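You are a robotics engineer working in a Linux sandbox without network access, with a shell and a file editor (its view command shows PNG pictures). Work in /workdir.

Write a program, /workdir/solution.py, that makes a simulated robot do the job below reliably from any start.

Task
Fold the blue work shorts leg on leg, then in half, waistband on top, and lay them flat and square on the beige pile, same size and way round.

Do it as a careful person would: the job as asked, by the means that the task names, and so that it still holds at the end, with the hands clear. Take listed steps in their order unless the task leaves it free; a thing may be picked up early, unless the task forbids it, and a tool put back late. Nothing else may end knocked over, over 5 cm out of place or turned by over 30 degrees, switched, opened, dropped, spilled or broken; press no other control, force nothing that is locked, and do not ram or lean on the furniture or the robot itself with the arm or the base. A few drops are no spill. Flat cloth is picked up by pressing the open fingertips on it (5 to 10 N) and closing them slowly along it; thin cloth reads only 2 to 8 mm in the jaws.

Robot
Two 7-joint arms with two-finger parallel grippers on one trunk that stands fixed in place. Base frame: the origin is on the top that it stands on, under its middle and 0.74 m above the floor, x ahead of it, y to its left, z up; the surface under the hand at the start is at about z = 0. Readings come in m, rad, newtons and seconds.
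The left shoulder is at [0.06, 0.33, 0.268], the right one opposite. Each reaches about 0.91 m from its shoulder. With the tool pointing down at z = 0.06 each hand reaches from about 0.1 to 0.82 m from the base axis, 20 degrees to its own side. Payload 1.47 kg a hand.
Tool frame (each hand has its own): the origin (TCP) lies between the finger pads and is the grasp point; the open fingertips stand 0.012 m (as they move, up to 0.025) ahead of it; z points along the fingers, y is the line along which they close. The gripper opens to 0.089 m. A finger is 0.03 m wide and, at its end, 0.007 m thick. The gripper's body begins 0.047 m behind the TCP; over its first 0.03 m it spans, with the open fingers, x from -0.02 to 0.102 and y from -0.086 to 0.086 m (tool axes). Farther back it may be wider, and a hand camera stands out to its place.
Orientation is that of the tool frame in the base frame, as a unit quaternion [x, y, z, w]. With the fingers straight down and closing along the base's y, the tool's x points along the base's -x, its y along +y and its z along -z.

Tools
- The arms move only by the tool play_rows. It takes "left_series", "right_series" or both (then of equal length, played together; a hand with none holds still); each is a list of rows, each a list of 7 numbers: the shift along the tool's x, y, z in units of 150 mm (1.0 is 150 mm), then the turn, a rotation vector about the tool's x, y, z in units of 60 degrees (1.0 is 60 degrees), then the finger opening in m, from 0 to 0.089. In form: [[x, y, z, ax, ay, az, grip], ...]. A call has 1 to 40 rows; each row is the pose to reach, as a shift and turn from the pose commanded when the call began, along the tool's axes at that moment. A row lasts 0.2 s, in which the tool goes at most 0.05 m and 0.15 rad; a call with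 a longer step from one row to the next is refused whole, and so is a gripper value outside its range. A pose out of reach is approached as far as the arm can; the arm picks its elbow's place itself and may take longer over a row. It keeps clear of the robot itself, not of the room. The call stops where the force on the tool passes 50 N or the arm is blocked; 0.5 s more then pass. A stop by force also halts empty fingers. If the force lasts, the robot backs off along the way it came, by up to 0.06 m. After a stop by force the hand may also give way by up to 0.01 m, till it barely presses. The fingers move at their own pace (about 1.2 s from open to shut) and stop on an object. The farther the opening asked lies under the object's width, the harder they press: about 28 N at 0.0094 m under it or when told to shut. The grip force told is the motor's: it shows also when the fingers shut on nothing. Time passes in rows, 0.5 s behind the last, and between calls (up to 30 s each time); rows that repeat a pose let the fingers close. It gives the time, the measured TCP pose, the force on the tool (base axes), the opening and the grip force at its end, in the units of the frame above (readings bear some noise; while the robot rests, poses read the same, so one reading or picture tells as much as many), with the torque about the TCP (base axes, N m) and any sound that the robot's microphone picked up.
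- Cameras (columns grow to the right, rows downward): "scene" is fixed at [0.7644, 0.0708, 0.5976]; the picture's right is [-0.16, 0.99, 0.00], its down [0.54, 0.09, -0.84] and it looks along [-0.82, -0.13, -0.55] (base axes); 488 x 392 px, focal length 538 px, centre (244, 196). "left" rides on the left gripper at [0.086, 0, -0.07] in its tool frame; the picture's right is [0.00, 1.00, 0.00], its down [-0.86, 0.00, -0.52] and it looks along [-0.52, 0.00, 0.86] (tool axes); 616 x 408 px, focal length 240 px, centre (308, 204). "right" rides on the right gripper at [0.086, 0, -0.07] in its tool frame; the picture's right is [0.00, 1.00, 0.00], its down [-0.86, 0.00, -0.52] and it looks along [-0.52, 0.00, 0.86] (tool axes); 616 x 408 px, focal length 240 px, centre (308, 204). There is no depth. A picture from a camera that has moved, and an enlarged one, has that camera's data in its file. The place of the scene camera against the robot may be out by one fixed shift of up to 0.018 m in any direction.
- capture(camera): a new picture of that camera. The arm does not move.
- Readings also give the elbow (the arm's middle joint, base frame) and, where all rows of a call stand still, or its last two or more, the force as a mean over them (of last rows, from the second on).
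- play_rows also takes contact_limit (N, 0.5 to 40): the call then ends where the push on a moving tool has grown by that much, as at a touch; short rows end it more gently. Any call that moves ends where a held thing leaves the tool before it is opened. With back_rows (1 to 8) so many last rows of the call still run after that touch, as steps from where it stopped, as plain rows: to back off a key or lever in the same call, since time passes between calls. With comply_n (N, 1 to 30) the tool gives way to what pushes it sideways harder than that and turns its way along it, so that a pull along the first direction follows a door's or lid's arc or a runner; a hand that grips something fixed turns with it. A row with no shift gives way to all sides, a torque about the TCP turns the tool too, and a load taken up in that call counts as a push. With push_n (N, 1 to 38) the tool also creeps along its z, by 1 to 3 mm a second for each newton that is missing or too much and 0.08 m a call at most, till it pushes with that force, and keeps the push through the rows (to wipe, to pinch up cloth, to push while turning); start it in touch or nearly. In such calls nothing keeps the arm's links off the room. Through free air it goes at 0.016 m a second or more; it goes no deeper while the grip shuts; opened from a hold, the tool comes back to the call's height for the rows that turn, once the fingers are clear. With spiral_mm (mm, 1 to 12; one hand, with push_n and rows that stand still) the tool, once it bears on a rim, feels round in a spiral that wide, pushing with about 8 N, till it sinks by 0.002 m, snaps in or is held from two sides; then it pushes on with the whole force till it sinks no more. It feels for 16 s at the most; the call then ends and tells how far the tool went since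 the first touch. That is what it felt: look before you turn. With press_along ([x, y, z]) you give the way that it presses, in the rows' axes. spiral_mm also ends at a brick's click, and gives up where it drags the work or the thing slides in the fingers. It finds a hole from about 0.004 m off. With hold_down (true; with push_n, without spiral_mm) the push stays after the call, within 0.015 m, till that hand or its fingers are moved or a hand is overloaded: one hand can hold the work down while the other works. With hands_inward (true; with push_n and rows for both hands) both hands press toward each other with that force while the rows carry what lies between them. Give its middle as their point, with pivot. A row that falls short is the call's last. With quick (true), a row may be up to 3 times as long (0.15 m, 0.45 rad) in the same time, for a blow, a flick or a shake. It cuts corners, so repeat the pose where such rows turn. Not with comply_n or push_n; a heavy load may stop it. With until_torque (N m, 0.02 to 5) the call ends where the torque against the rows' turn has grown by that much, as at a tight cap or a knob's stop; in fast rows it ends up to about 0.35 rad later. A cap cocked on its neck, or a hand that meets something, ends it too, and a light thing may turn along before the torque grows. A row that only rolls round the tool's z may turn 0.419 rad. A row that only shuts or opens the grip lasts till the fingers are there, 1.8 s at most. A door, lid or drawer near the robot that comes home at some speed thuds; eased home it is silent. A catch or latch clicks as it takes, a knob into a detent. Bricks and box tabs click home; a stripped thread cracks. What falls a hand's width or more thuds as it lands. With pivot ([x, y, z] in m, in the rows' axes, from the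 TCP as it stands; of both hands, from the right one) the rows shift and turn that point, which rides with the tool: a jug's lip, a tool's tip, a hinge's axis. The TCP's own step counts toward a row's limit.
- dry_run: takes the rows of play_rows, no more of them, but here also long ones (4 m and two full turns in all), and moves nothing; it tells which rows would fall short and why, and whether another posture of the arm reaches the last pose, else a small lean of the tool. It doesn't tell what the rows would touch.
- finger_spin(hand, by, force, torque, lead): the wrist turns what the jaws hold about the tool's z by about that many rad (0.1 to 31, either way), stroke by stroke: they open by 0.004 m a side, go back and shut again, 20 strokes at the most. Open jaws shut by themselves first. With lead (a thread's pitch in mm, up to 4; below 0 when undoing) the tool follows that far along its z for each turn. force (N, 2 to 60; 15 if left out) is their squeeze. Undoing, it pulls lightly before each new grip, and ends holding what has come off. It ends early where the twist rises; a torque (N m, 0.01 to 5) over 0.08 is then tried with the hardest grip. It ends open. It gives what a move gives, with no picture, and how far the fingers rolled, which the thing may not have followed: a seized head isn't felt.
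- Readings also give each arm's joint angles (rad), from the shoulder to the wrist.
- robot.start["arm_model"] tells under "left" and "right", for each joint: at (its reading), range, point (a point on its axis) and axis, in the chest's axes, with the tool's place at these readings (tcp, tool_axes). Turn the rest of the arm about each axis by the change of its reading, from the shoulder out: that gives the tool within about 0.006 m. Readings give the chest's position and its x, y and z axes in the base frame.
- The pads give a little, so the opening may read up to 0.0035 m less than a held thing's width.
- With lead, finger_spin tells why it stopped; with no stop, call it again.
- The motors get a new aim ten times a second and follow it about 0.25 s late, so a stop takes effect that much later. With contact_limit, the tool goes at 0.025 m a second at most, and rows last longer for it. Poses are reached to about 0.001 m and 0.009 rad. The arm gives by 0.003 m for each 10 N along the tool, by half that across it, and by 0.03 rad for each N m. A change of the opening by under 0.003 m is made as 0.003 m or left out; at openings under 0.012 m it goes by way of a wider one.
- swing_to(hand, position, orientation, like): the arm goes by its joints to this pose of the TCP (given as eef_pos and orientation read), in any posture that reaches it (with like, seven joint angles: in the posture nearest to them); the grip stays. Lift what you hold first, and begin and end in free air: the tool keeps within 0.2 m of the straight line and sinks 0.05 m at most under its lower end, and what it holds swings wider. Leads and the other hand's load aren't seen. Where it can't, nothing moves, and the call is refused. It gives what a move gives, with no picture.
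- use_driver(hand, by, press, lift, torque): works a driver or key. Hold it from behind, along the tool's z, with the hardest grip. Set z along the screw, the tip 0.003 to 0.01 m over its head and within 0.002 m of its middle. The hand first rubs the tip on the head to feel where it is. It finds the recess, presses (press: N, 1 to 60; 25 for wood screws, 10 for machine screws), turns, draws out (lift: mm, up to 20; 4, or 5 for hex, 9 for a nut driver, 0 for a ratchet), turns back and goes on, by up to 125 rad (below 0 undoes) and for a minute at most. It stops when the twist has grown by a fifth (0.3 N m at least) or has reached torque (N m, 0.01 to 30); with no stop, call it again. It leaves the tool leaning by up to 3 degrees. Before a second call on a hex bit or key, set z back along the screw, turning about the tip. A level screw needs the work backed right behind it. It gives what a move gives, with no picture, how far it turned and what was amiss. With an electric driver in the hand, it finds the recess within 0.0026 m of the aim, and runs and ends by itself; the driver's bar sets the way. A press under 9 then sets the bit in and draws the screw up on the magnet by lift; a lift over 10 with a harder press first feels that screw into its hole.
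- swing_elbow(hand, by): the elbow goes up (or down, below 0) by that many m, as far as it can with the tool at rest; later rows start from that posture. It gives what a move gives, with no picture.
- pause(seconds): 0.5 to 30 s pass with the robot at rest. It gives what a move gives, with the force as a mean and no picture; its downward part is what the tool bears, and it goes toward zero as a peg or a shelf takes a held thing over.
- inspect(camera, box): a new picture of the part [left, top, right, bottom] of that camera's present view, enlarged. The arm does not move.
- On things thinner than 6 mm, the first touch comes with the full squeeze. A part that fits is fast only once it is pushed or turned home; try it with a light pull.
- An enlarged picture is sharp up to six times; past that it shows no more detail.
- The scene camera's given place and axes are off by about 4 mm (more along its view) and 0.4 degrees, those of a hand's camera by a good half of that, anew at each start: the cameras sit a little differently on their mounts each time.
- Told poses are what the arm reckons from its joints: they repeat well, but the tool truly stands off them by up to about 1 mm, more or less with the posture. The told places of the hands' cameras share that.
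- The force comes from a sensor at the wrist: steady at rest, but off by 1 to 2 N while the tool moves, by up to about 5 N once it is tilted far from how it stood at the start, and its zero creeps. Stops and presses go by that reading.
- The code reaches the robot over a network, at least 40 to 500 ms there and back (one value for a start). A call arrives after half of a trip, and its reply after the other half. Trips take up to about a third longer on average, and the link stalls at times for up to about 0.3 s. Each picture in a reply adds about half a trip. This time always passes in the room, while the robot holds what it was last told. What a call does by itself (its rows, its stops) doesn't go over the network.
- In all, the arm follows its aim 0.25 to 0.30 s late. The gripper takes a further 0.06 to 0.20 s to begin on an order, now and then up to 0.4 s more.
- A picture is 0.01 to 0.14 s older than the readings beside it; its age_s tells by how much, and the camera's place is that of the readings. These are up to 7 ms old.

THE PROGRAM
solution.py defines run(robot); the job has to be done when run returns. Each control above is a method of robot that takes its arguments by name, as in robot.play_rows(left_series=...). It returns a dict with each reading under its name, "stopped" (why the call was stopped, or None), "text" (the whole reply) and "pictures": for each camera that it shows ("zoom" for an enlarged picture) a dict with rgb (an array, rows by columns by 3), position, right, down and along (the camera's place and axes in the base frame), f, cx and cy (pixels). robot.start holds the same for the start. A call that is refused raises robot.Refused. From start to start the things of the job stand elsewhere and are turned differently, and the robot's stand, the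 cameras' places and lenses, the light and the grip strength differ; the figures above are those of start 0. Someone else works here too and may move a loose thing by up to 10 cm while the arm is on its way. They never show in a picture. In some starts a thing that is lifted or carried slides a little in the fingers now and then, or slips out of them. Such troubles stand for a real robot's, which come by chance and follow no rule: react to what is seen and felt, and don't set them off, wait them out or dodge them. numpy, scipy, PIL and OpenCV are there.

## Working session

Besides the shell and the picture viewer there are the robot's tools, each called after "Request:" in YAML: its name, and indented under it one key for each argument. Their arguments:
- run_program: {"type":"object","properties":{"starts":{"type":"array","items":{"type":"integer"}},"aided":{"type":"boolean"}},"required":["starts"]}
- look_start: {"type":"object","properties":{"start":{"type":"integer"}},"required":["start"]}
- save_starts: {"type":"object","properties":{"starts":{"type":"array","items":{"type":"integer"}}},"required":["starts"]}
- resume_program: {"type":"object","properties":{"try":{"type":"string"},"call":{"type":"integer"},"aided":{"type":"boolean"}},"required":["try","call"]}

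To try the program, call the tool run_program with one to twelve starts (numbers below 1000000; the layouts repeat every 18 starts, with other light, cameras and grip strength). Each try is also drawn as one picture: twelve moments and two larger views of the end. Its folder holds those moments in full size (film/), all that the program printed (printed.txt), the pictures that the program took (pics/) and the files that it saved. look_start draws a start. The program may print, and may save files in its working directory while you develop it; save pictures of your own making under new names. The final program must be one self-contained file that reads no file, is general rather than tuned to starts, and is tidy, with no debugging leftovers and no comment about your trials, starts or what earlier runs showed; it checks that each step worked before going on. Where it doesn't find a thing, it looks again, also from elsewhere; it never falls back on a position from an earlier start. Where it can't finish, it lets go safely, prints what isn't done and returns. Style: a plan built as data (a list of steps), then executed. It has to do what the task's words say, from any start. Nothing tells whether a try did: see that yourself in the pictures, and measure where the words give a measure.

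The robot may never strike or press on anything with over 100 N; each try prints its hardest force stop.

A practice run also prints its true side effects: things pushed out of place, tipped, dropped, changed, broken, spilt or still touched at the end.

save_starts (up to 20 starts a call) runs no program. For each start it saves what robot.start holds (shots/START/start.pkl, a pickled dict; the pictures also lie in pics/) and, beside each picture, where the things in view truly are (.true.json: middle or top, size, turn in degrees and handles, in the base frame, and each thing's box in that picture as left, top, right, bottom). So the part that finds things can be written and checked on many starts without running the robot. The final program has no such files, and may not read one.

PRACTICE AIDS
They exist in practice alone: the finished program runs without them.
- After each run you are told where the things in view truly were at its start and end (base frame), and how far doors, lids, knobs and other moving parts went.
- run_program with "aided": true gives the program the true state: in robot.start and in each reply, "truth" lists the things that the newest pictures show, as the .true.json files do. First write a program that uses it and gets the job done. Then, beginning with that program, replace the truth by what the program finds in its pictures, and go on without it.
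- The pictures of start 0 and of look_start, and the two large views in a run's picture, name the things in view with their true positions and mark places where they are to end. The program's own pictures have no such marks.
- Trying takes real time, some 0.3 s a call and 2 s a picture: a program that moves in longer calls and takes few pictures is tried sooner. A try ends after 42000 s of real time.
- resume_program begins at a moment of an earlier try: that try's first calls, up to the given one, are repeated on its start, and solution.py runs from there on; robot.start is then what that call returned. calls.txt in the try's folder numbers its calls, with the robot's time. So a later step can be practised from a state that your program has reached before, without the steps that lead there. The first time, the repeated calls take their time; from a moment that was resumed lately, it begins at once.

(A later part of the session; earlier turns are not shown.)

```bash
cd /workdir; python3 - <<'E'
import glob,pickle,numpy as np,os
np.set_printoptions(precision=3,suppress=True,linewidth=200)
for d in sorted(glob.glob('runs/012_*')):
    print(d); last={}
    for f in sorted(glob.glob(d+'/s*.pkl')):
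        p=pickle.load(open(f,'rb'))
        for t in p.get('truth') or []:
            if 'beige' in t['name']:
                k=t['centre'][2]>0.02; v=np.r_[t['centre'],t['yaw']/1000]
                if k in last and abs(v-last[k]).max()<0.002: continue
                last[k]=v; print('   ',os.path.basename(f)[:-4],t['name'],t['centre'],t['yaw'],t['size'])
E
sed -n '/\[54 /,$p' runs/012_start130/log.txt | cut -c1-300 | grep -v "pic\|\.\. "| head -40
```

```text
runs/012_start126
    s015_left_recover folded beige work shorts [0.309, -0.406, 0.024] -91.0 [0.317, 0.278, 0.016]
    s015_left_recover folded beige work shorts [0.301, -0.406, 0.008] -94.0 [0.317, 0.278, 0.016]
runs/012_start127
    s014_left_hang folded beige work shorts [0.38, 0.378, 0.024] 85.0 [0.317, 0.278, 0.016]
    s014_left_hang folded beige work shorts [0.388, 0.373, 0.008] 82.0 [0.317, 0.278, 0.016]
runs/012_start129
    s017_left_hang folded beige work shorts [0.342, 0.203, 0.024] 98.0 [0.317, 0.278, 0.016]
    s017_left_hang folded beige work shorts [0.348, 0.2, 0.008] 96.0 [0.317, 0.278, 0.016]
runs/012_start130
    s015_left_hang folded beige work shorts [0.349, 0.238, 0.024] 78.0 [0.317, 0.278, 0.016]
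    s015_left_hang folded beige work shorts [0.351, 0.228, 0.008] 75.0 [0.317, 0.278, 0.016]
    s067_right_wide folded beige work shorts [0.328, 0.222, 0.024] 79.0 [0.317, 0.278, 0.016]
    s067_right_wide folded beige work shorts [0.352, 0.233, 0.008] 80.0 [0.317, 0.278, 0.016]
runs/012_start133
    s003_left_round folded beige work shorts [0.32, 0.16, 0.024] 105.0 [0.317, 0.278, 0.016]
    s003_left_round folded beige work shorts [0.328, 0.153, 0.008] 102.0 [0.317, 0.278, 0.016]
runs/012_start140
    s012_left_hang folded beige work shorts [0.507, 0.339, 0.024] 40.0 [0.317, 0.278, 0.016]
    s012_left_hang folded beige work shorts [0.509, 0.33, 0.008] 38.0 [0.317, 0.278, 0.016]
    s067_right_legs folded beige work shorts [0.513, 0.348, 0.024] 40.0 [0.317, 0.278, 0.016]
    s067_right_legs folded beige work shorts [0.514, 0.336, 0.008] 38.0 [0.317, 0.278, 0.016]
[54 t115.2]   . play_rows 1 l p[ 0.303 -0.215  0.211] F[-1.1, 0.6, -0.2] w0.0024 q[-0.94 -0.52  1.86  2.33  2.42  1.13  0.81] 
[54 t115.2] took 2.4
[54 t115.2] span 0.6553590008537306
[54 t115.2] == wide
[54 t115.2] place 0.6473933374453471 [ 0.145 -0.21 ] 0.0
[55 t120.1]   . play_rows 13 l p[0.384 0.087 0.461] F[-0.3, -1.0, -0.7] w0.0024 q[-0.67 -0.36  0.99  1.52  0.31  1.82  1.17] r p[ 0.382 -0.509  0.461] F[0.1, 1.0, -1.3] w0.0056 q[-0.11 -0.29 -0.3   1.65 -0.09  1.77  0.38] 
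[56 t121.2]   . play_rows 1 l p[0.385 0.097 0.46 ] F[0.1, -1.2, -0.6] w0.0024 q[-0.66 -0.38  0.95  1.54  0.31  1.82  1.14] r p[ 0.386 -0.518  0.46 ] F[0.1, 1.5, -2.1] w0.0056 q[-0.12 -0.26 -0.31  1.63 -0.09  1.77  0.36] 
[56 t121.2] stretch 0.3076795004268653 1.35
[57 t122.2]   . play_rows 1 l p[0.385 0.108 0.46 ] F[-0.2, -2.0, -0.8] w0.0024 q[-0.65 -0.39  0.92  1.56  0.31  1.82  1.11] r p[ 0.385 -0.526  0.461] F[0.1, 1.9, -1.4] w0.0056 q[-0.13 -0.26 -0.33  1.61 -0.08  1.77  0.34] 
[57 t122.2] stretch 0.3176795004268653 1.95
[58 t123.2]   . play_rows 1 l p[0.386 0.117 0.46 ] F[-0.2, -3.0, -1.0] w0.0024 q[-0.64 -0.4   0.88  1.58  0.32  1.82  1.07] r p[ 0.385 -0.537  0.46 ] F[0.1, 3.2, -1.4] w0.0056 q[-0.13 -0.24 -0.35  1.6  -0.08  1.77  0.31] 
[58 t123.2] stretch 0.32767950042686533 3.1
[59 t124.5]   . swing_elbow -0.009507915883956719 l p[0.386 0.117 0.46 ] F[-0.1, -3.2, -1.1] w0.0024 q[-0.78 -0.47  0.93  1.57  0.39  1.85  1.  ] 
[60 t126.8]   . play_rows 7 l p[0.605 0.114 0.429] F[0.2, -2.0, -0.8] w0.0024 q[-2.04 -0.54  1.94  1.07  0.57  1.65  0.9 ] r p[ 0.606 -0.533  0.428] F[-0.1, 2.2, -1.2] w0.0056 q[-0.13  0.32 -0.32  1.11  0.11  1.56  0.38] 
[61 t131.6]   . play_rows 18 l p[0.151 0.106 0.048] F[6.7, -0.7, 28.7] w0.0024 q[-1.44  0.43  2.5   2.99 -0.49  0.6   2.34] r p[ 0.144 -0.534  0.038] F[0.9, 1.1, 0.0] w0.0056 q[-0.6  -0.43 -0.73  3.   -0.49  0.65 -0.05] 
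[62 t134.3]   . play_rows 1 l p[0.149 0.105 0.05 ] F[-0.1, 0.4, 3.7] w0.0504 q[-1.44  0.44  2.52  3.   -0.51  0.61  2.36] r p[ 0.144 -0.534  0.038] F[0.2, -0.1, 0.2] w0.0504 q[-0.6  -0.42 -0.72  2.99 -0.48  0.66 -0.04] 
[63 t135.7]   . swing_elbow 0.008052430438694302 l p[0.148 0.105 0.05 ] F[-0.2, 0.1, 3.6] w0.0504 q[-1.49  0.41  2.58  2.98 -0.39  0.61  2.27] 
[64 t137.2]   . play_rows 3 l p[0.147 0.114 0.126] F[-0.2, 0.2, 0.5] w0.05 q[-1.5   0.78  2.67  2.93 -0.41  1.01  2.33] r p[ 0.143 -0.534  0.14 ] F[0.2, -0.1, -0.2] w0.0504 q[-0.65 -0.81 -0.54  2.87 -0.4   1.17 -0.03] 
[65 t141.1]   . swing_to  l p[0.34  0.203 0.383] F[0.2, 0.3, 0.5] w0.05 q[-0.12 -0.81  0.36  2.26  0.23  1.44  0.16] 
[66 t143.9]   . swing_to  r p[ 0.302 -0.21   0.589] F[0.3, -0.2, 0.1] w0.0504 q[ 0.61 -0.52  0.01  1.48 -0.17  1.94  0.53] 
[68 t143.9] survey 0.102325 [0.174 0.103] -0.18835006381025643 0.007572384482784175
[68 t143.9] hips 0.01897161264677421 (array([ 0.303, -0.136]), np.float64(-2.807465873184828))
[68 t143.9] TROUBLE the waistband does not lie flat
[68 t143.9] end [{'name': 'blue work shorts', 'centre': [0.181, -0.278, 0.013], 'corners': [[0.27, -0.423, 0.018], [0.127, 0.115, 0.011], [0.106, 0.129, 0.015], [0.116, -0.563, 0.03]], 'top_z': 0.059, 'own_corners': [[0.12, -0.565, 0.016], [0.106, 0.129, 0.015], [0.372, -0.28, 0.008], [0.111, -0.54,
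```

```bash
cd /workdir; python3 - <<'E'
import cv2,glob,numpy as np,os
fs=sorted(glob.glob('runs/012_start130/film/*'))[9:12]+sorted(glob.glob('runs/012_start127/film/*'))[9:12]+sorted(glob.glob('runs/012_start127/s*scene*.png'))[:3]
ims=[]
for f in fs:
    i=cv2.imread(f); i=cv2.resize(i,(640,440)); cv2.putText(i,f[9:-4],(4,16),0,0.55,(0,255,255),2); ims.append(i)
ims+=[0*ims[0]]*(-len(ims)%3)
cv2.imwrite('/tmp/m.png',np.vstack([np.hstack(ims[k:k+3]) for k in range(0,len(ims),3)]))
E
```

```text
(no output)
```

View /tmp/m.png

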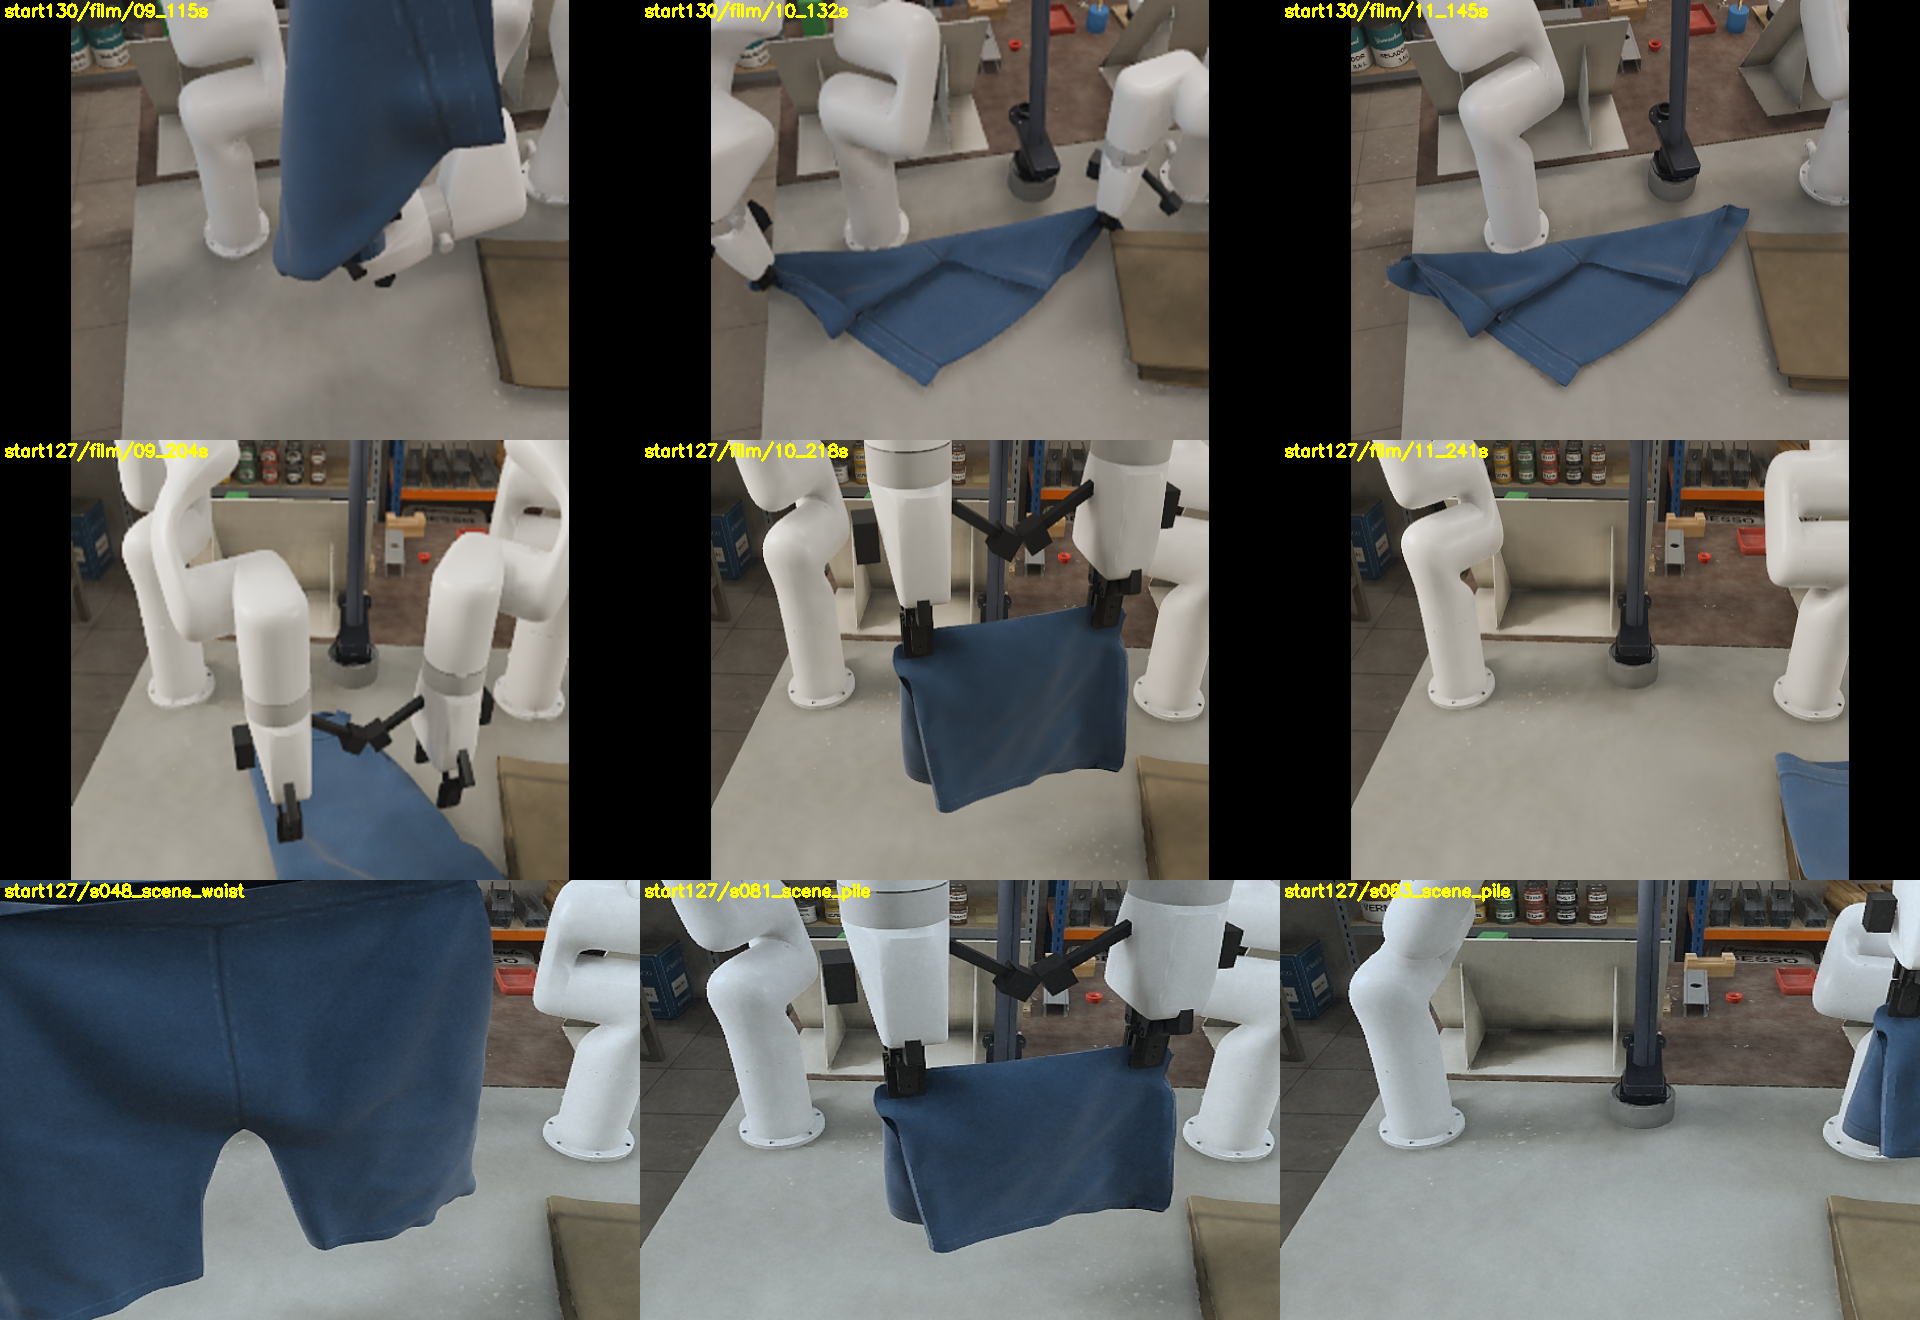

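```bash
cd /workdir; for s in 126 127 140; do echo == $s; grep -B5 "\] pinch" runs/012_start$s/log.txt | grep -v "\.\. \|pic\|swing" | sed 's/ q\[[^]]*\]//g' | cut -c1-220; done; sed -n '/\[79 /,$p' runs/012_start127/log.txt | grep -v "\.\. " | cut -c1-1500
```

```text
== 126
[9 t16.3]   . play_rows 2 l p[ 0.336 -0.129  0.041] F[0.0, -0.3, 1.0] w0.0499 
[10 t20.2]   . play_rows 5 l p[ 0.335 -0.13   0.03 ] F[-1.7, -0.9, 5.3] w0.0 
[10 t20.2] pinch {'left': (array([ 0.335, -0.13 ,  0.03 ]), np.float64(0.0))}
--
[19 t33.3]   . play_rows 2 l p[0.258 0.115 0.042] F[-0.6, -0.2, 4.1] w0.0496 
[20 t36.3]   . play_rows 5 l p[0.257 0.114 0.04 ] F[-1.9, -1.2, 6.1] w0.0067 
[20 t36.3] pinch {'left': (array([0.257, 0.114, 0.04 ]), np.float64(6.7))}
== 127
[8 t18.4]   . play_rows 2 r p[0.329 0.079 0.041] F[-0.2, -0.1, 0.5] w0.0501 
[9 t26.8]   . play_rows 5 r p[0.33  0.079 0.032] F[1.0, -0.8, 5.4] w0.0067 
[9 t26.8] pinch {'right': (array([0.33 , 0.079, 0.032]), np.float64(6.7))}
--
[42 t107.5]   . play_rows 3 l p[0.482 0.009 0.034] F[-0.2, -0.1, -0.3] w0.0504 r p[ 0.503 -0.329  0.034] F[-0.2, 0.2, -0.1] w0.0501 
[43 t111.9]   . play_rows 5 l p[0.483 0.006 0.029] F[-0.6, -1.4, 5.9] w0.0095 r p[ 0.504 -0.329  0.027] F[-1.1, 0.0, 4.1] w0.0048 
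[43 t111.9] pinch {'left': (array([0.483, 0.006, 0.029]), np.float64(9.5)), 'right': (array([ 0.504, -0.329,  0.027]), np.float64(4.8))}
--
[58 t145.4]   . play_rows 3 r p[ 0.255 -0.348  0.033] F[-0.4, 0.6, -0.3] w0.0501 
[59 t153.6]   . play_rows 5 r p[ 0.256 -0.348  0.029] F[-0.4, 0.9, 5.3] w0.0076 
[59 t153.6] pinch {'right': (array([ 0.256, -0.348,  0.029]), np.float64(7.6))}
--
[68 t173.9]   . play_rows 3 r p[ 0.465 -0.35   0.033] F[-0.4, 0.6, 0.4] w0.0496 
[69 t182.2]   . play_rows 5 r p[ 0.466 -0.35   0.026] F[-1.0, 1.3, 5.7] w0.0039 
[69 t182.2] pinch {'right': (array([ 0.466, -0.35 ,  0.026]), np.float64(3.9))}
--
[78 t205.6]   . play_rows 3 l p[0.344 0.115 0.038] F[-0.1, 1.1, -2.4] w0.07 r p[ 0.406 -0.091  0.037] F[0.0, -1.4, 2.4] w0.0703 
[79 t214.0]   . play_rows 5 l p[0.346 0.114 0.03 ] F[0.4, 3.6, 6.4] w0.0076 r p[ 0.407 -0.091  0.03 ] F[0.3, -2.2, 9.0] w0.0073 
[79 t214.0] pinch {'right': (array([ 0.407, -0.091,  0.03 ]), np.float64(7.3)), 'left': (array([0.346, 0.114, 0.03 ]), np.float64(7.6))}
== 140
[8 t15.5]   . play_rows 3 r p[0.21  0.053 0.04 ] F[0.4, 0.2, 0.3] w0.05 
[9 t18.5]   . play_rows 5 r p[0.211 0.055 0.034] F[1.5, 0.2, 8.0] w0.0056 
[9 t18.5] pinch {'right': (array([0.211, 0.055, 0.034]), np.float64(5.6))}
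--
[42 t85.9]   . play_rows 3 l p[0.455 0.363 0.066] F[0.0, 0.3, 0.1] w0.0404 r p[0.485 0.027 0.034] F[0.3, 0.7, 0.1] w0.0396 
[43 t89.9]   . play_rows 5 l p[0.455 0.363 0.06 ] F[-2.3, 0.2, 5.4] w0.0032 r p[0.485 0.028 0.03 ] F[0.0, 0.7, 7.0] w0.0032 
[43 t89.9] pinch {'left': (array([0.455, 0.363, 0.06 ]), np.float64(3.2)), 'right': (array([0.485, 0.028, 0.03 ]), np.float64(3.2))}
--
[59 t119.4]   . play_rows 3 r p[ 0.125 -0.066  0.033] F[0.4, 0.6, 0.1] w0.04 
[60 t122.8]   . play_rows 5 r p[ 0.126 -0.064  0.029] F[3.2, 1.0, 6.8] w0.0048 
[60 t122.8] pinch {'right': (array([ 0.126, -0.064,  0.029]), np.float64(4.8))}
--
[70 t139.4]   . play_rows 3 r p[ 0.244 -0.241  0.033] F[1.1, 0.3, -0.2] w0.0396 
[71 t147.0]   . play_rows 5 r p[ 0.244 -0.241  0.029] F[0.5, 0.7, 6.0] w0.0028 
[71 t147.0] pinch {'right': (array([ 0.244, -0.241,  0.029]), np.float64(2.8))}
--
[81 t167.5]   . play_rows 3 l p[0.593 0.071 0.035] F[0.0, 0.1, 0.1] w0.0396 r p[ 0.421 -0.087  0.037] F[0.5, 0.3, -0.3] w0.04 
[82 t175.5]   . play_rows 5 l p[0.591 0.066 0.029] F[-5.2, -4.9, 8.1] w0.0036 r p[ 0.427 -0.084  0.031] F[5.3, 3.9, 8.1] w0.008 
[82 t175.5] pinch {'right': (array([ 0.427, -0.084,  0.031]), np.float64(8.0)), 'left': (array([0.591, 0.066, 0.029]), np.float64(3.6))}
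[79 t214.0]   . play_rows 5 l p[0.346 0.114 0.03 ] F[0.4, 3.6, 6.4] w0.0076 q[ 0.43  0.06  0.21  2.66 -0.04  0.41 -0.61] r p[ 0.407 -0.091  0.03 ] F[0.3, -2.2, 9.0] w0.0073 q[ 1.24  0.27 -0.61  2.43  0.34  0.5  -1.51] 
[79 t214.0] pinch {'right': (array([ 0.407, -0.091,  0.03 ]), np.float64(7.3)), 'left': (array([0.346, 0.114, 0.03 ]), np.float64(7.6))}
[80 t217.7]   . play_rows 13 l p[0.344 0.116 0.344] F[-1.6, 5.1, -1.0] w0.0076 q[ 0.44 -0.43  0.16  2.12  0.08  1.44 -0.72] r p[ 0.405 -0.088  0.341] F[1.2, -5.1, -1.9] w0.0059 q[ 1.33 -0.24 -0.63  1.91 -0.14  1.43 -1.12] 
[80 t217.7] hang -5.28767172053264
[81 t217.7] pic s081_scene_pile {'own_corners': [[0.361, 0.159, 0.123], [0.317, 0.17, 0.112], [0.329, 0.046, 0.097], [0.319, 0.046, 0.111]], 'neck': [0.342, -0.123, 0.103], 'lies_open': 0.09, 'top_z': 0.343}
[82 t222.7]   . play_rows 16 l p[0.229 0.473 0.344] F[-0.8, 1.6, -0.2] w0.0073 q[ 0.33 -1.11 -0.48  2.36 -0.45  1.82 -1.69] r p[0.206 0.264 0.333] F[0.5, -1.8, -2.1] w0.0059 q[ 1.55  0.51 -0.34  1.09  0.16  1.54 -0.23] 
[82 t222.7] hang -1.6307873526241952
[83 t222.7] pic s083_scene_pile {'own_corners': [[0.274, 0.51, 0.127], [0.246, 0.538, 0.113], [0.19, 0.423, 0.093], [0.18, 0.427, 0.109]], 'neck': [0.143, 0.26, 0.093], 'lies_open': 0.09, 'top_z': 0.343}
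[84 t228.3]   . play_rows 19 l p[0.502 0.449 0.075] F[-1.4, -0.5, 0.1] w0.0076 q[ 1.86 -0.39 -2.11  2.26 -0.52  0.75 -1.54] r p[0.482 0.236 0.077] F[-1.1, 0.8, 1.1] w0.0053 q[ 1.11  0.96 -0.32  1.08  0.3   1.05 -0.68] 
[85 t231.1]   . play_rows 1 l p[0.501 0.449 0.073] F[-0.1, -0.4, -0.3] w0.0496 q[ 1.86 -0.4  -2.11  2.26 -0.53  0.74 -1.54] r p[0.482 0.235 0.077] F[-0.1, 0.2, 0.0] w0.0501 q[ 1.11  0.96 -0.32  1.08  0.3   1.05 -0.68] 
[86 t232.7]   . play_rows 2 l p[0.501 0.449 0.14 ] F[0.0, -0.5, -0.9] w0.0496 q[ 1.66 -0.22 -1.89  2.22 -0.29  0.87 -1.71] r p[0.482 0.235 0.14 ] F[0.1, 0.9, 0.0] w0.0501 q[ 1.13  0.9  -0.37  1.02  0.31  1.18 -0.68] 
[87 t236.1]   . swing_to  l p[0.368 0.342 0.383] F[0.0, 0.2, -0.6] w0.0496 q[-0.04 -0.74 -0.    2.28  0.01  1.38 -0.04] 
[88 t239.0]   . swing_to  r p[ 0.297 -0.11   0.589] F[-0.3, -0.3, -0.1] w0.0501 q[ 0.92 -0.33  0.01  1.33 -0.24  1.96  0.82] 
[89 t239.0] pic s089_right_pile {'own_corners': [[0.338, 0.503, 0.034], [0.311, 0.526, 0.031], [0.268, 0.399, 0.058], [0.279, 0.401, 0.064]], 'neck': [0.256, 0.224, 0.054], 'lies_open': 0.3, 'top_z': 0.073}
[90 t239.0] pic s090_left_pile {'own_corners': [[0.338, 0.503, 0.034], [0.311, 0.526, 0.031], [0.268, 0.399, 0.058], [0.279, 0.401, 0.064]], 'neck': [0.256, 0.224, 0.054], 'lies_open': 0.3, 'top_z': 0.073}
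[90 t239.0] survey 0.069825 [0.231 0.238] -0.09486390439196413 inf
[90 t239.0] result [ 0.011  0.273 -0.012  0.295] 0.07206875 0.0067213123043150585
[90 t239.0] end [{'name': 'blue work shorts', 'centre': [0.396, 0.348, 0.042], 'corners': [[0.511, 0.48, 0.052], [0.311, 0.526, 0.031], [0.254, 0.221, 0.044], [0.498, 0.214, 0.063]], 'top_z': 0.073, 'own_corners': [[0.338, 0.503, 0.034], [0.311, 0.526, 0.031], [0.268, 0.399, 0.058], [0.279, 0.401, 0.064]], 'lies_open': 0.3, 'neck': [0.256, 0.224, 0.054]}, {'name': 'folded beige work shorts', 'centre': [0.38, 0.379, 0.024], 'size': [0.317, 0.278, 0.016], 'yaw': 85.0, 'tilt': 0, 'foot_top_z': [0.016, 0.032]}, {'name': 'folded beige work shorts', 'centre': [0.388, 0.373, 0.008], 'size': [0.317, 0.278, 0.016], 'yaw': 82.0, 'tilt': 0, 'foot_top_z': [-0.003, 0.018]}]
```

```bash
cd /workdir; python3 dev/zoom.py 0.045 0.22 3 012_start127/s090 012_start127/s089 012_start127/s076; ls runs/012_start127/film* ; cat runs/012_start127/printed.txt; cat runs/012_start127/calls.txt | tail -15
```

```text
/workdir/runs/012_start127/s090_left_pile.pkl corners [[0.122, 0.112], [-0.082, 0.14], [-0.112, -0.168], [0.132, -0.154]] top 0.073 open 0.3 ['name', 'centre', 'corners', 'top_z', 'own_corners', 'lies_open', 'neck']
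/workdir/runs/012_start127/s089_right_pile.pkl corners [[0.122, 0.112], [-0.082, 0.14], [-0.112, -0.168], [0.132, -0.154]] top 0.073 open 0.3 ['name', 'centre', 'corners', 'top_z', 'own_corners', 'lies_open', 'neck']
/workdir/runs/012_start127/s076_left_legs.pkl corners [[0.261, -0.361], [0.162, -0.127], [-0.207, -0.421], [-0.152, -0.582]] top 0.039 open 0.47 ['name', 'centre', 'corners', 'top_z', 'own_corners', 'lies_open', 'neck']
runs/012_start127/film.png

runs/012_start127/film:
00_0s.png
01_27s.png
02_40s.png
03_60s.png
04_79s.png
05_100s.png
06_117s.png
07_139s.png
08_172s.png
09_204s.png
10_218s.png
11_241s.png
76 200.3 s capture
77 204.0 s play_rows
78 205.6 s play_rows
79 214.0 s play_rows
80 217.7 s play_rows
81 218.2 s capture
82 222.7 s play_rows
83 223.1 s capture
84 228.3 s play_rows
85 231.1 s play_rows
86 232.7 s play_rows
87 236.1 s swing_to
88 239.0 s swing_to
89 239.5 s capture
90 240.3 s capture
```

View /tmp/m.png

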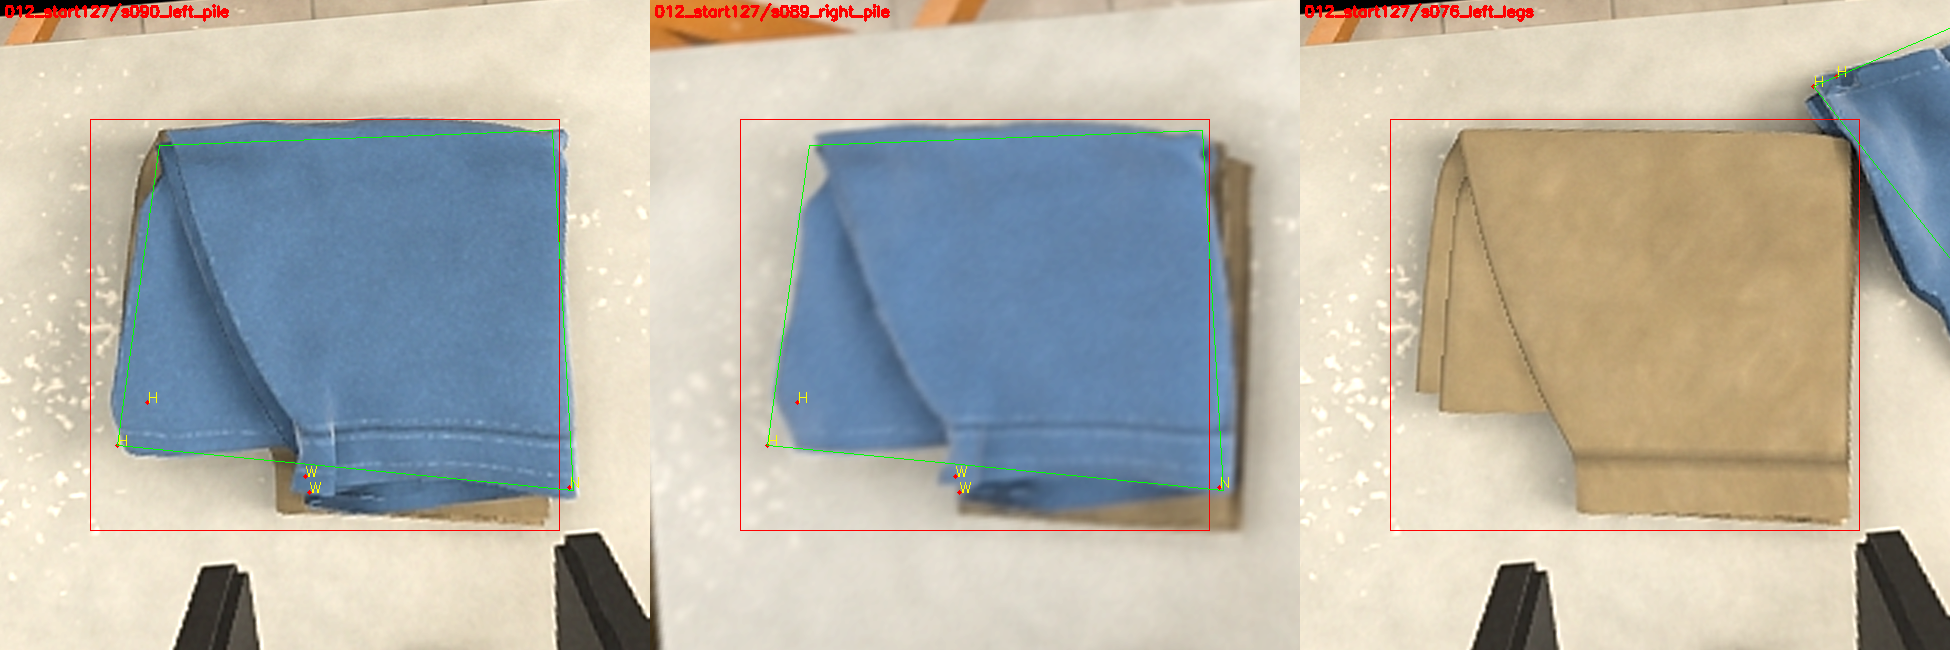

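```bash
cd /workdir; ls runs/012_start127/*.pkl runs/012_start140/*.pkl | grep -v hang | xargs -n1 basename | tr '\n' ' '; python3 dev/zoom.py 0.01 0.32 3 012_start127/s055 012_start127/s064 012_start127/s075 012_start140/s055 012_start140/s067 012_start140/s078
```

```text
s003_left_round.pkl s004_right_round.pkl s039_right_wide.pkl s040_left_wide.pkl s048_scene_waist.pkl s055_right_waist.pkl s056_left_waist.pkl s064_right_legs.pkl s065_left_legs.pkl s075_right_legs.pkl s076_left_legs.pkl s081_scene_pile.pkl s083_scene_pile.pkl s089_right_pile.pkl s090_left_pile.pkl s003_left_round.pkl s004_right_round.pkl s039_right_wide.pkl s040_left_wide.pkl s047_scene_waist.pkl s055_right_waist.pkl s056_left_waist.pkl s067_right_legs.pkl s068_left_legs.pkl s078_right_legs.pkl s079_left_legs.pkl s084_scene_pile.pkl s086_scene_pile.pkl s093_right_pile.pkl s094_left_pile.pkl 
```

View /tmp/m.png

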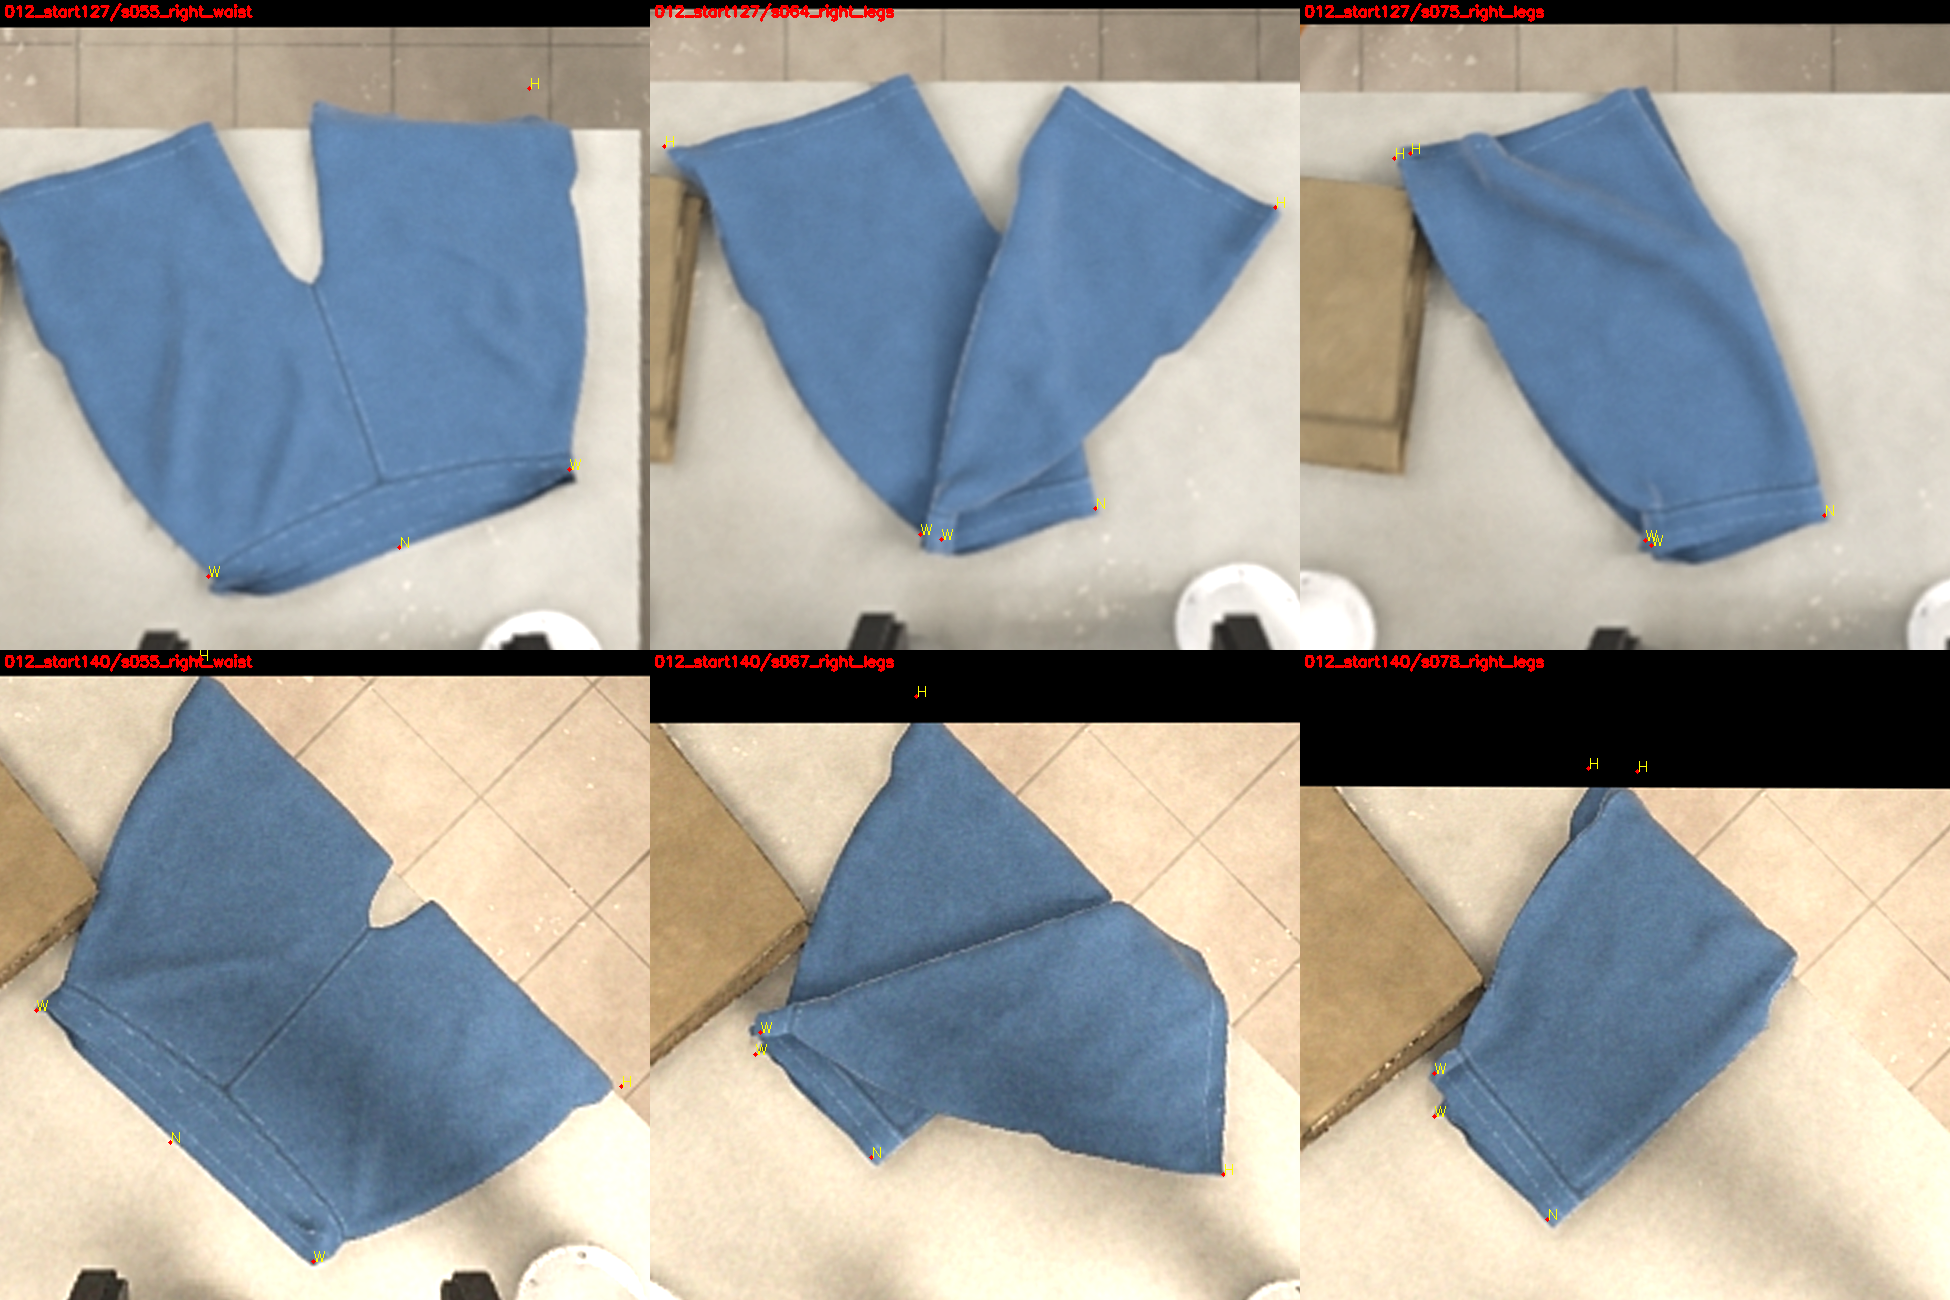

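```bash
cd /workdir; mkdir -p dev/old/v012; cp dev/{core,see,job,exp,variants}.py dev/old/v012/; python3 - <<'E'
import pickle
s=pickle.load(open('/workdir/shots/3/start.pkl','rb')); print(s['arm_model']['left']['range'], s['arm_model']['right']['range'])
E
cat dev/kin.py; cat /tmp/t2.py
```

```text
[[-3.05433, 3.05433], [-2.02458, 2.05949], [-3.05433, 3.05433], [-0.05236, 3.15905], [-3.05433, 3.05433], [-1.65806, 3.10669], [-3.05433, 3.05433]] [[-3.05433, 3.05433], [-2.02458, 2.05949], [-3.05433, 3.05433], [-0.05236, 3.15905], [-3.05433, 3.05433], [-1.65806, 3.10669], [-3.05433, 3.05433]]
"""kinematic stand-in for the robot: least-norm tracking of rows"""
import sys, pickle, math
sys.path.insert(0, "/workdir/dev")
import numpy as np
from scipy.spatial.transform import Rotation as Rot
from base import Chain, HANDS
class Refused(Exception): pass
def track(ch, q, p, R, n=4):
    for it in range(n):
        pe, Re, P, A = ch.fk(q)
        e = np.r_[p - pe, 0.3 * Rot.from_matrix(R @ Re.T).as_rotvec()]
        J = np.r_[np.cross(A, pe - P).T, 0.3 * A.T]
        dq = J.T @ np.linalg.solve(J @ J.T + 1e-4 * np.eye(6), e)
        q = np.clip(q + dq * min(1, 0.2 / max(abs(dq).max(), 1e-9)), ch.range[:, 0], ch.range[:, 1])
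        if np.linalg.norm(e) < 5e-4: break
    pe, Re, P, A = ch.fk(q)
    return q, np.linalg.norm(np.r_[p - pe, 0.3 * Rot.from_matrix(R @ Re.T).as_rotvec()])
class Mock:
    Refused = Refused
    def __init__(s, layout):
        s.start = pickle.load(open(f"/workdir/shots/{layout}/start.pkl", "rb"))
        s.ch = {h: Chain(s.start, h) for h in HANDS}
        s.q = {h: np.array(s.start[h + "_joint angles"]) for h in HANDS}
        s.w = {h: 0.089 for h in HANDS}
        s.t = 0; s.trace = []; s.tag = ""
    def reply(s):
        r = dict(stopped=None, text="", t=round(s.t, 1), pictures={})
        for h in HANDS:
            p, R, P, A = s.ch[h].fk(s.q[h])
            r.update({h + "_eef_pos": list(p), h + "_orientation": list(Rot.from_matrix(R).as_quat()), h + "_wrist_force": [0, 0, 0], h + "_width": max(s.w[h], 0.004),
                      h + "_grip_force": 0, h + "_joint angles": list(s.q[h]), h + "_elbow": list(P[3])})
        return r
    def play_rows(s, left_series=None, right_series=None, quick=False, **kw):
        ser = {h: v for h, v in (("left", left_series), ("right", right_series)) if v}
        assert len({len(v) for v in ser.values()}) == 1
        n = len(next(iter(ser.values()))); assert 1 <= n <= 40
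        base = {h: s.ch[h].fk(s.q[h])[:2] for h in ser}; prev = dict(base); k = 3 if quick else 1
        for i in range(n):
            err = {}
            for h, v in ser.items():
                p0, R0 = base[h]; r = np.array(v[i])
                p = p0 + R0 @ r[:3] * 0.15; R = R0 @ Rot.from_rotvec(r[3:6] * math.pi / 3).as_matrix()
                d = Rot.from_matrix(prev[h][1].T @ R).as_rotvec()
                if np.linalg.norm(p - prev[h][0]) > 0.05 * k or np.linalg.norm(d) > 0.15 * k: raise Refused(f"step too long {h} {i}")
                assert 0 <= r[6] <= 0.089
                q0 = s.q[h]
                for f in (0.5, 1): s.q[h], e = track(s.ch[h], s.q[h], prev[h][0] + f * (p - prev[h][0]), prev[h][1] @ Rot.from_rotvec(f * d).as_matrix())
                err[h] = (e, abs(s.q[h] - q0).max())
                prev[h] = (p, R); s.w[h] = r[6]
            s.t += 0.2; s.trace.append((s.tag, s.t, dict(s.q), err))
        s.t += 0.8
        return s.reply()
    def swing_to(s, hand, position, orientation, like):
        q0 = s.q[hand]
        q, e = track(s.ch[hand], np.array(like), np.array(position), Rot.from_quat(orientation).as_matrix(), 30)
        for f in np.linspace(0.1, 1, 10):
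            s.q[hand] = q0 + f * (q - q0); s.trace.append((s.tag, s.t, dict(s.q), {hand: (e, 0)}))
        s.t += 3
        return s.reply()
    def swing_elbow(s, hand, by):
        from core import Arm, as_pose
        a = Arm(s.start, hand); q = s.q[hand]; tcp, tool, P, A = a.forward(q); pose = as_pose(tcp, tool, 0); z = P[3, 2] + by
        sw = a.swivel(q); d = 0.02 * np.sign(sw) * (1 if by < 0 else -1)
        for i in range(100):
            sw += d; q = a.solve(q, pose, sw)[0]
            if (a.forward(q)[2][3, 2] - z) * by >= 0 or abs(sw) < 0.02: break
        s.q[hand] = q; s.t += 2; s.swings = getattr(s, "swings", []) + [(s.tag, round(by, 3))]
        return s.reply()
    def pause(s, seconds): s.t += seconds; return s.reply()
import sys; sys.path.insert(0,'/workdir/dev')
from core import *
from kin import Mock
np.set_printoptions(precision=2,suppress=True,linewidth=200)
L,R="left","right"
def report(m):
    tags=[]
    for t in m.trace:
        if not tags or tags[-1][0]!=t[0]: tags.append((t[0],[]))
        tags[-1][1].append(t)
    arm={h:Arm(m.start,h) for h in HANDS}
    for tag,tr in tags:
        s=f"{tag:10s} t{tr[-1][1]:5.1f}"
        for h in HANDS:
            if not any(h in t[3] for t in tr): s+=" "*78; continue
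            ym=-9; pole=9
            for t in tr:
                tcp,_,P,A=arm[h].forward(t[2][h])
                pts=np.concatenate([np.linspace(a,b,8) for a,b in ((P[0],P[2]),(P[2],P[3]),(P[3],P[4]),(P[4],P[6]),(P[6],tcp))])
                hi=pts[(pts[:,2]>0.535)]
                if len(hi): ym=max(ym,(hi[:,1]*SIDE[h]).max())
                pole=min(pole,np.linalg.norm(pts[:,:2]-[-0.02,0],axis=1).min())
            e=max(t[3][h][0] for t in tr if h in t[3]); v=max(t[3][h][1] for t in tr if h in t[3])
            q=tr[-1][2][h]
            s+=f" | {h[0]} y{ym:5.2f} pole{pole:4.2f} e{e:5.3f} v{v:4.2f} sw{arm[h].swivel(q):5.2f} "+" ".join(f"{x:4.1f}" for x in q)
        print(s)
def side(h,p,tilt=1.35):
    d=np.array([0,-SIDE[h]])
    return np.r_[p,tilt*d,SIDE[h]*math.pi/2]
if __name__=="__main__":
    m=Mock(7); a=Rig(m); P={h:a.arm[h].pose for h in HANDS}
    sw=float(sys.argv[1]); a.fence={L:(np.array([0,1.]),float(sys.argv[2]))}
    m.tag='init'; a.swing(R,P[R]([0.4,-0.3,0.35]),0); a.swing(L,P[L]([0.42,0.1,0.3]),sw)
    m.tag='survey'; a.move({R:[np.r_[0.4,-0.25,0.5,0.27,0,0]]},0.45)
    m.tag='pinch'; a.move({R:[P[R]([0.3,-0.25,0.13]),P[R]([0.3,-0.25,0.03])]},0.45)
    m.tag='hang'; a.move({R:[P[R]([0.3,-0.25,0.13]),P[R]([0.36,-0.15,0.55]),P[R]([0.36,-0.15,0.85])]},0.35)
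    m.tag='look1'; a.move({L:[side(L,[0.54,0.1,0.45],1.2)]},0.45)
    m.tag='look2'; a.move({L:[side(L,[0.32,0.1,0.45],1.2)]},0.45)
    m.tag='grasp'; a.move({L:[side(L,[0.36,-0.03,0.35]),side(L,[0.36,-0.15,0.35])]},0.2)
    m.tag='swap'; a.move({L:[side(L,[0.36,-0.02,0.6]),P[L]([0.36,-0.12,0.85],0)],R:[P[R]([0.36,-0.3,0.65]),side(R,[0.4,-0.38,0.58],0.6)]},0.3)
    m.tag='look1'; a.move({R:[side(R,[0.54,-0.4,0.3],1.2)]},0.45)
    m.tag='look2'; a.move({R:[side(R,[0.32,-0.4,0.3],1.2)]},0.45)
    m.tag='grasp'; a.move({R:[side(R,[0.36,-0.27,0.18]),side(R,[0.36,-0.15,0.18])]},0.2)
    m.tag='spread'; a.move({L:[P[L]([0.5,0.0,0.65],0.3),P[L]([0.6,0.08,0.45],0.7)],R:[side(R,[0.5,-0.4,0.35],0.8),P[R]([0.6,-0.56,0.45],-0.8)]},0.3)
    m.tag='lay'; a.move({L:[P[L]([0.3,0.08,0.12],0.7),P[L]([0.17,0.08,0.07],0.7)],R:[P[R]([0.3,-0.56,0.12],-0.8),P[R]([0.17,-0.56,0.05],-0.8)]},0.2)
    m.tag='survey'; a.move({L:[P[L]([0.2,0.08,0.17],0.7),P[L]([0.4,0.12,0.25])],R:[P[R]([0.2,-0.56,0.17],-0.8),np.r_[0.4,-0.25,0.5,0.27,0,0]]},0.45)
    m.tag='pinchW'; a.move({L:[P[L]([0.45,-0.12,0.13],-0.8),P[L]([0.45,-0.12,0.03],-0.8)],R:[P[R]([0.45,-0.38,0.13],0.8),P[R]([0.45,-0.38,0.03],0.8)]},0.3)
    m.tag='liftW'; a.move({L:[P[L]([0.45,-0.08,0.4],-0.4),P[L]([0.65,-0.05,0.58],0)],R:[P[R]([0.45,-0.38,0.4],0.4),P[R]([0.65,-0.4,0.58],0)]},0.3)
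    m.tag='layW'; a.move({L:[P[L]([0.4,-0.05,0.2],0.7),P[L]([0.24,-0.05,0.04],0.7)],R:[P[R]([0.4,-0.4,0.2],-0.7),P[R]([0.24,-0.4,0.04],-0.7)]},0.2)
    m.tag='survey'; a.move({L:[P[L]([0.24,-0.05,0.17],0.7),P[L]([0.4,0.12,0.25])],R:[P[R]([0.24,-0.4,0.17],-0.7),np.r_[0.4,-0.25,0.5,0.27,0,0]]},0.45)
    m.tag='fold'; a.move({R:[P[R]([0.24,-0.4,0.13],-0.8),P[R]([0.24,-0.4,0.03],-0.8),P[R]([0.24,-0.22,0.17],0),P[R]([0.24,-0.05,0.04],0.8),P[R]([0.24,-0.05,0.14],0.8)]},0.2)
    m.tag='pinchN'; a.move({L:[P[L]([0.24,-0.05,0.13],0.8),P[L]([0.24,-0.05,0.03],0.8)],R:[P[R]([0.24,-0.21,0.13],-0.8),P[R]([0.24,-0.21,0.03],-0.8)]},0.3)
    m.tag='liftN'; a.move({L:[P[L]([0.35,0,0.4],0.8),P[L]([0.2,0.15,0.6],0.8)],R:[P[R]([0.35,-0.16,0.4],-0.8),P[R]([0.22,-0.02,0.6],-0.8)]},0.3)
    m.tag='drape'; a.move({L:[P[L]([0.45,0.25,0.3],0.8),P[L]([0.2,0.18,0.06],0.8)],R:[P[R]([0.49,0.08,0.3],-0.8),P[R]([0.24,0.01,0.06],-0.8)]},0.2)
    report(m); print(m.swings)
```

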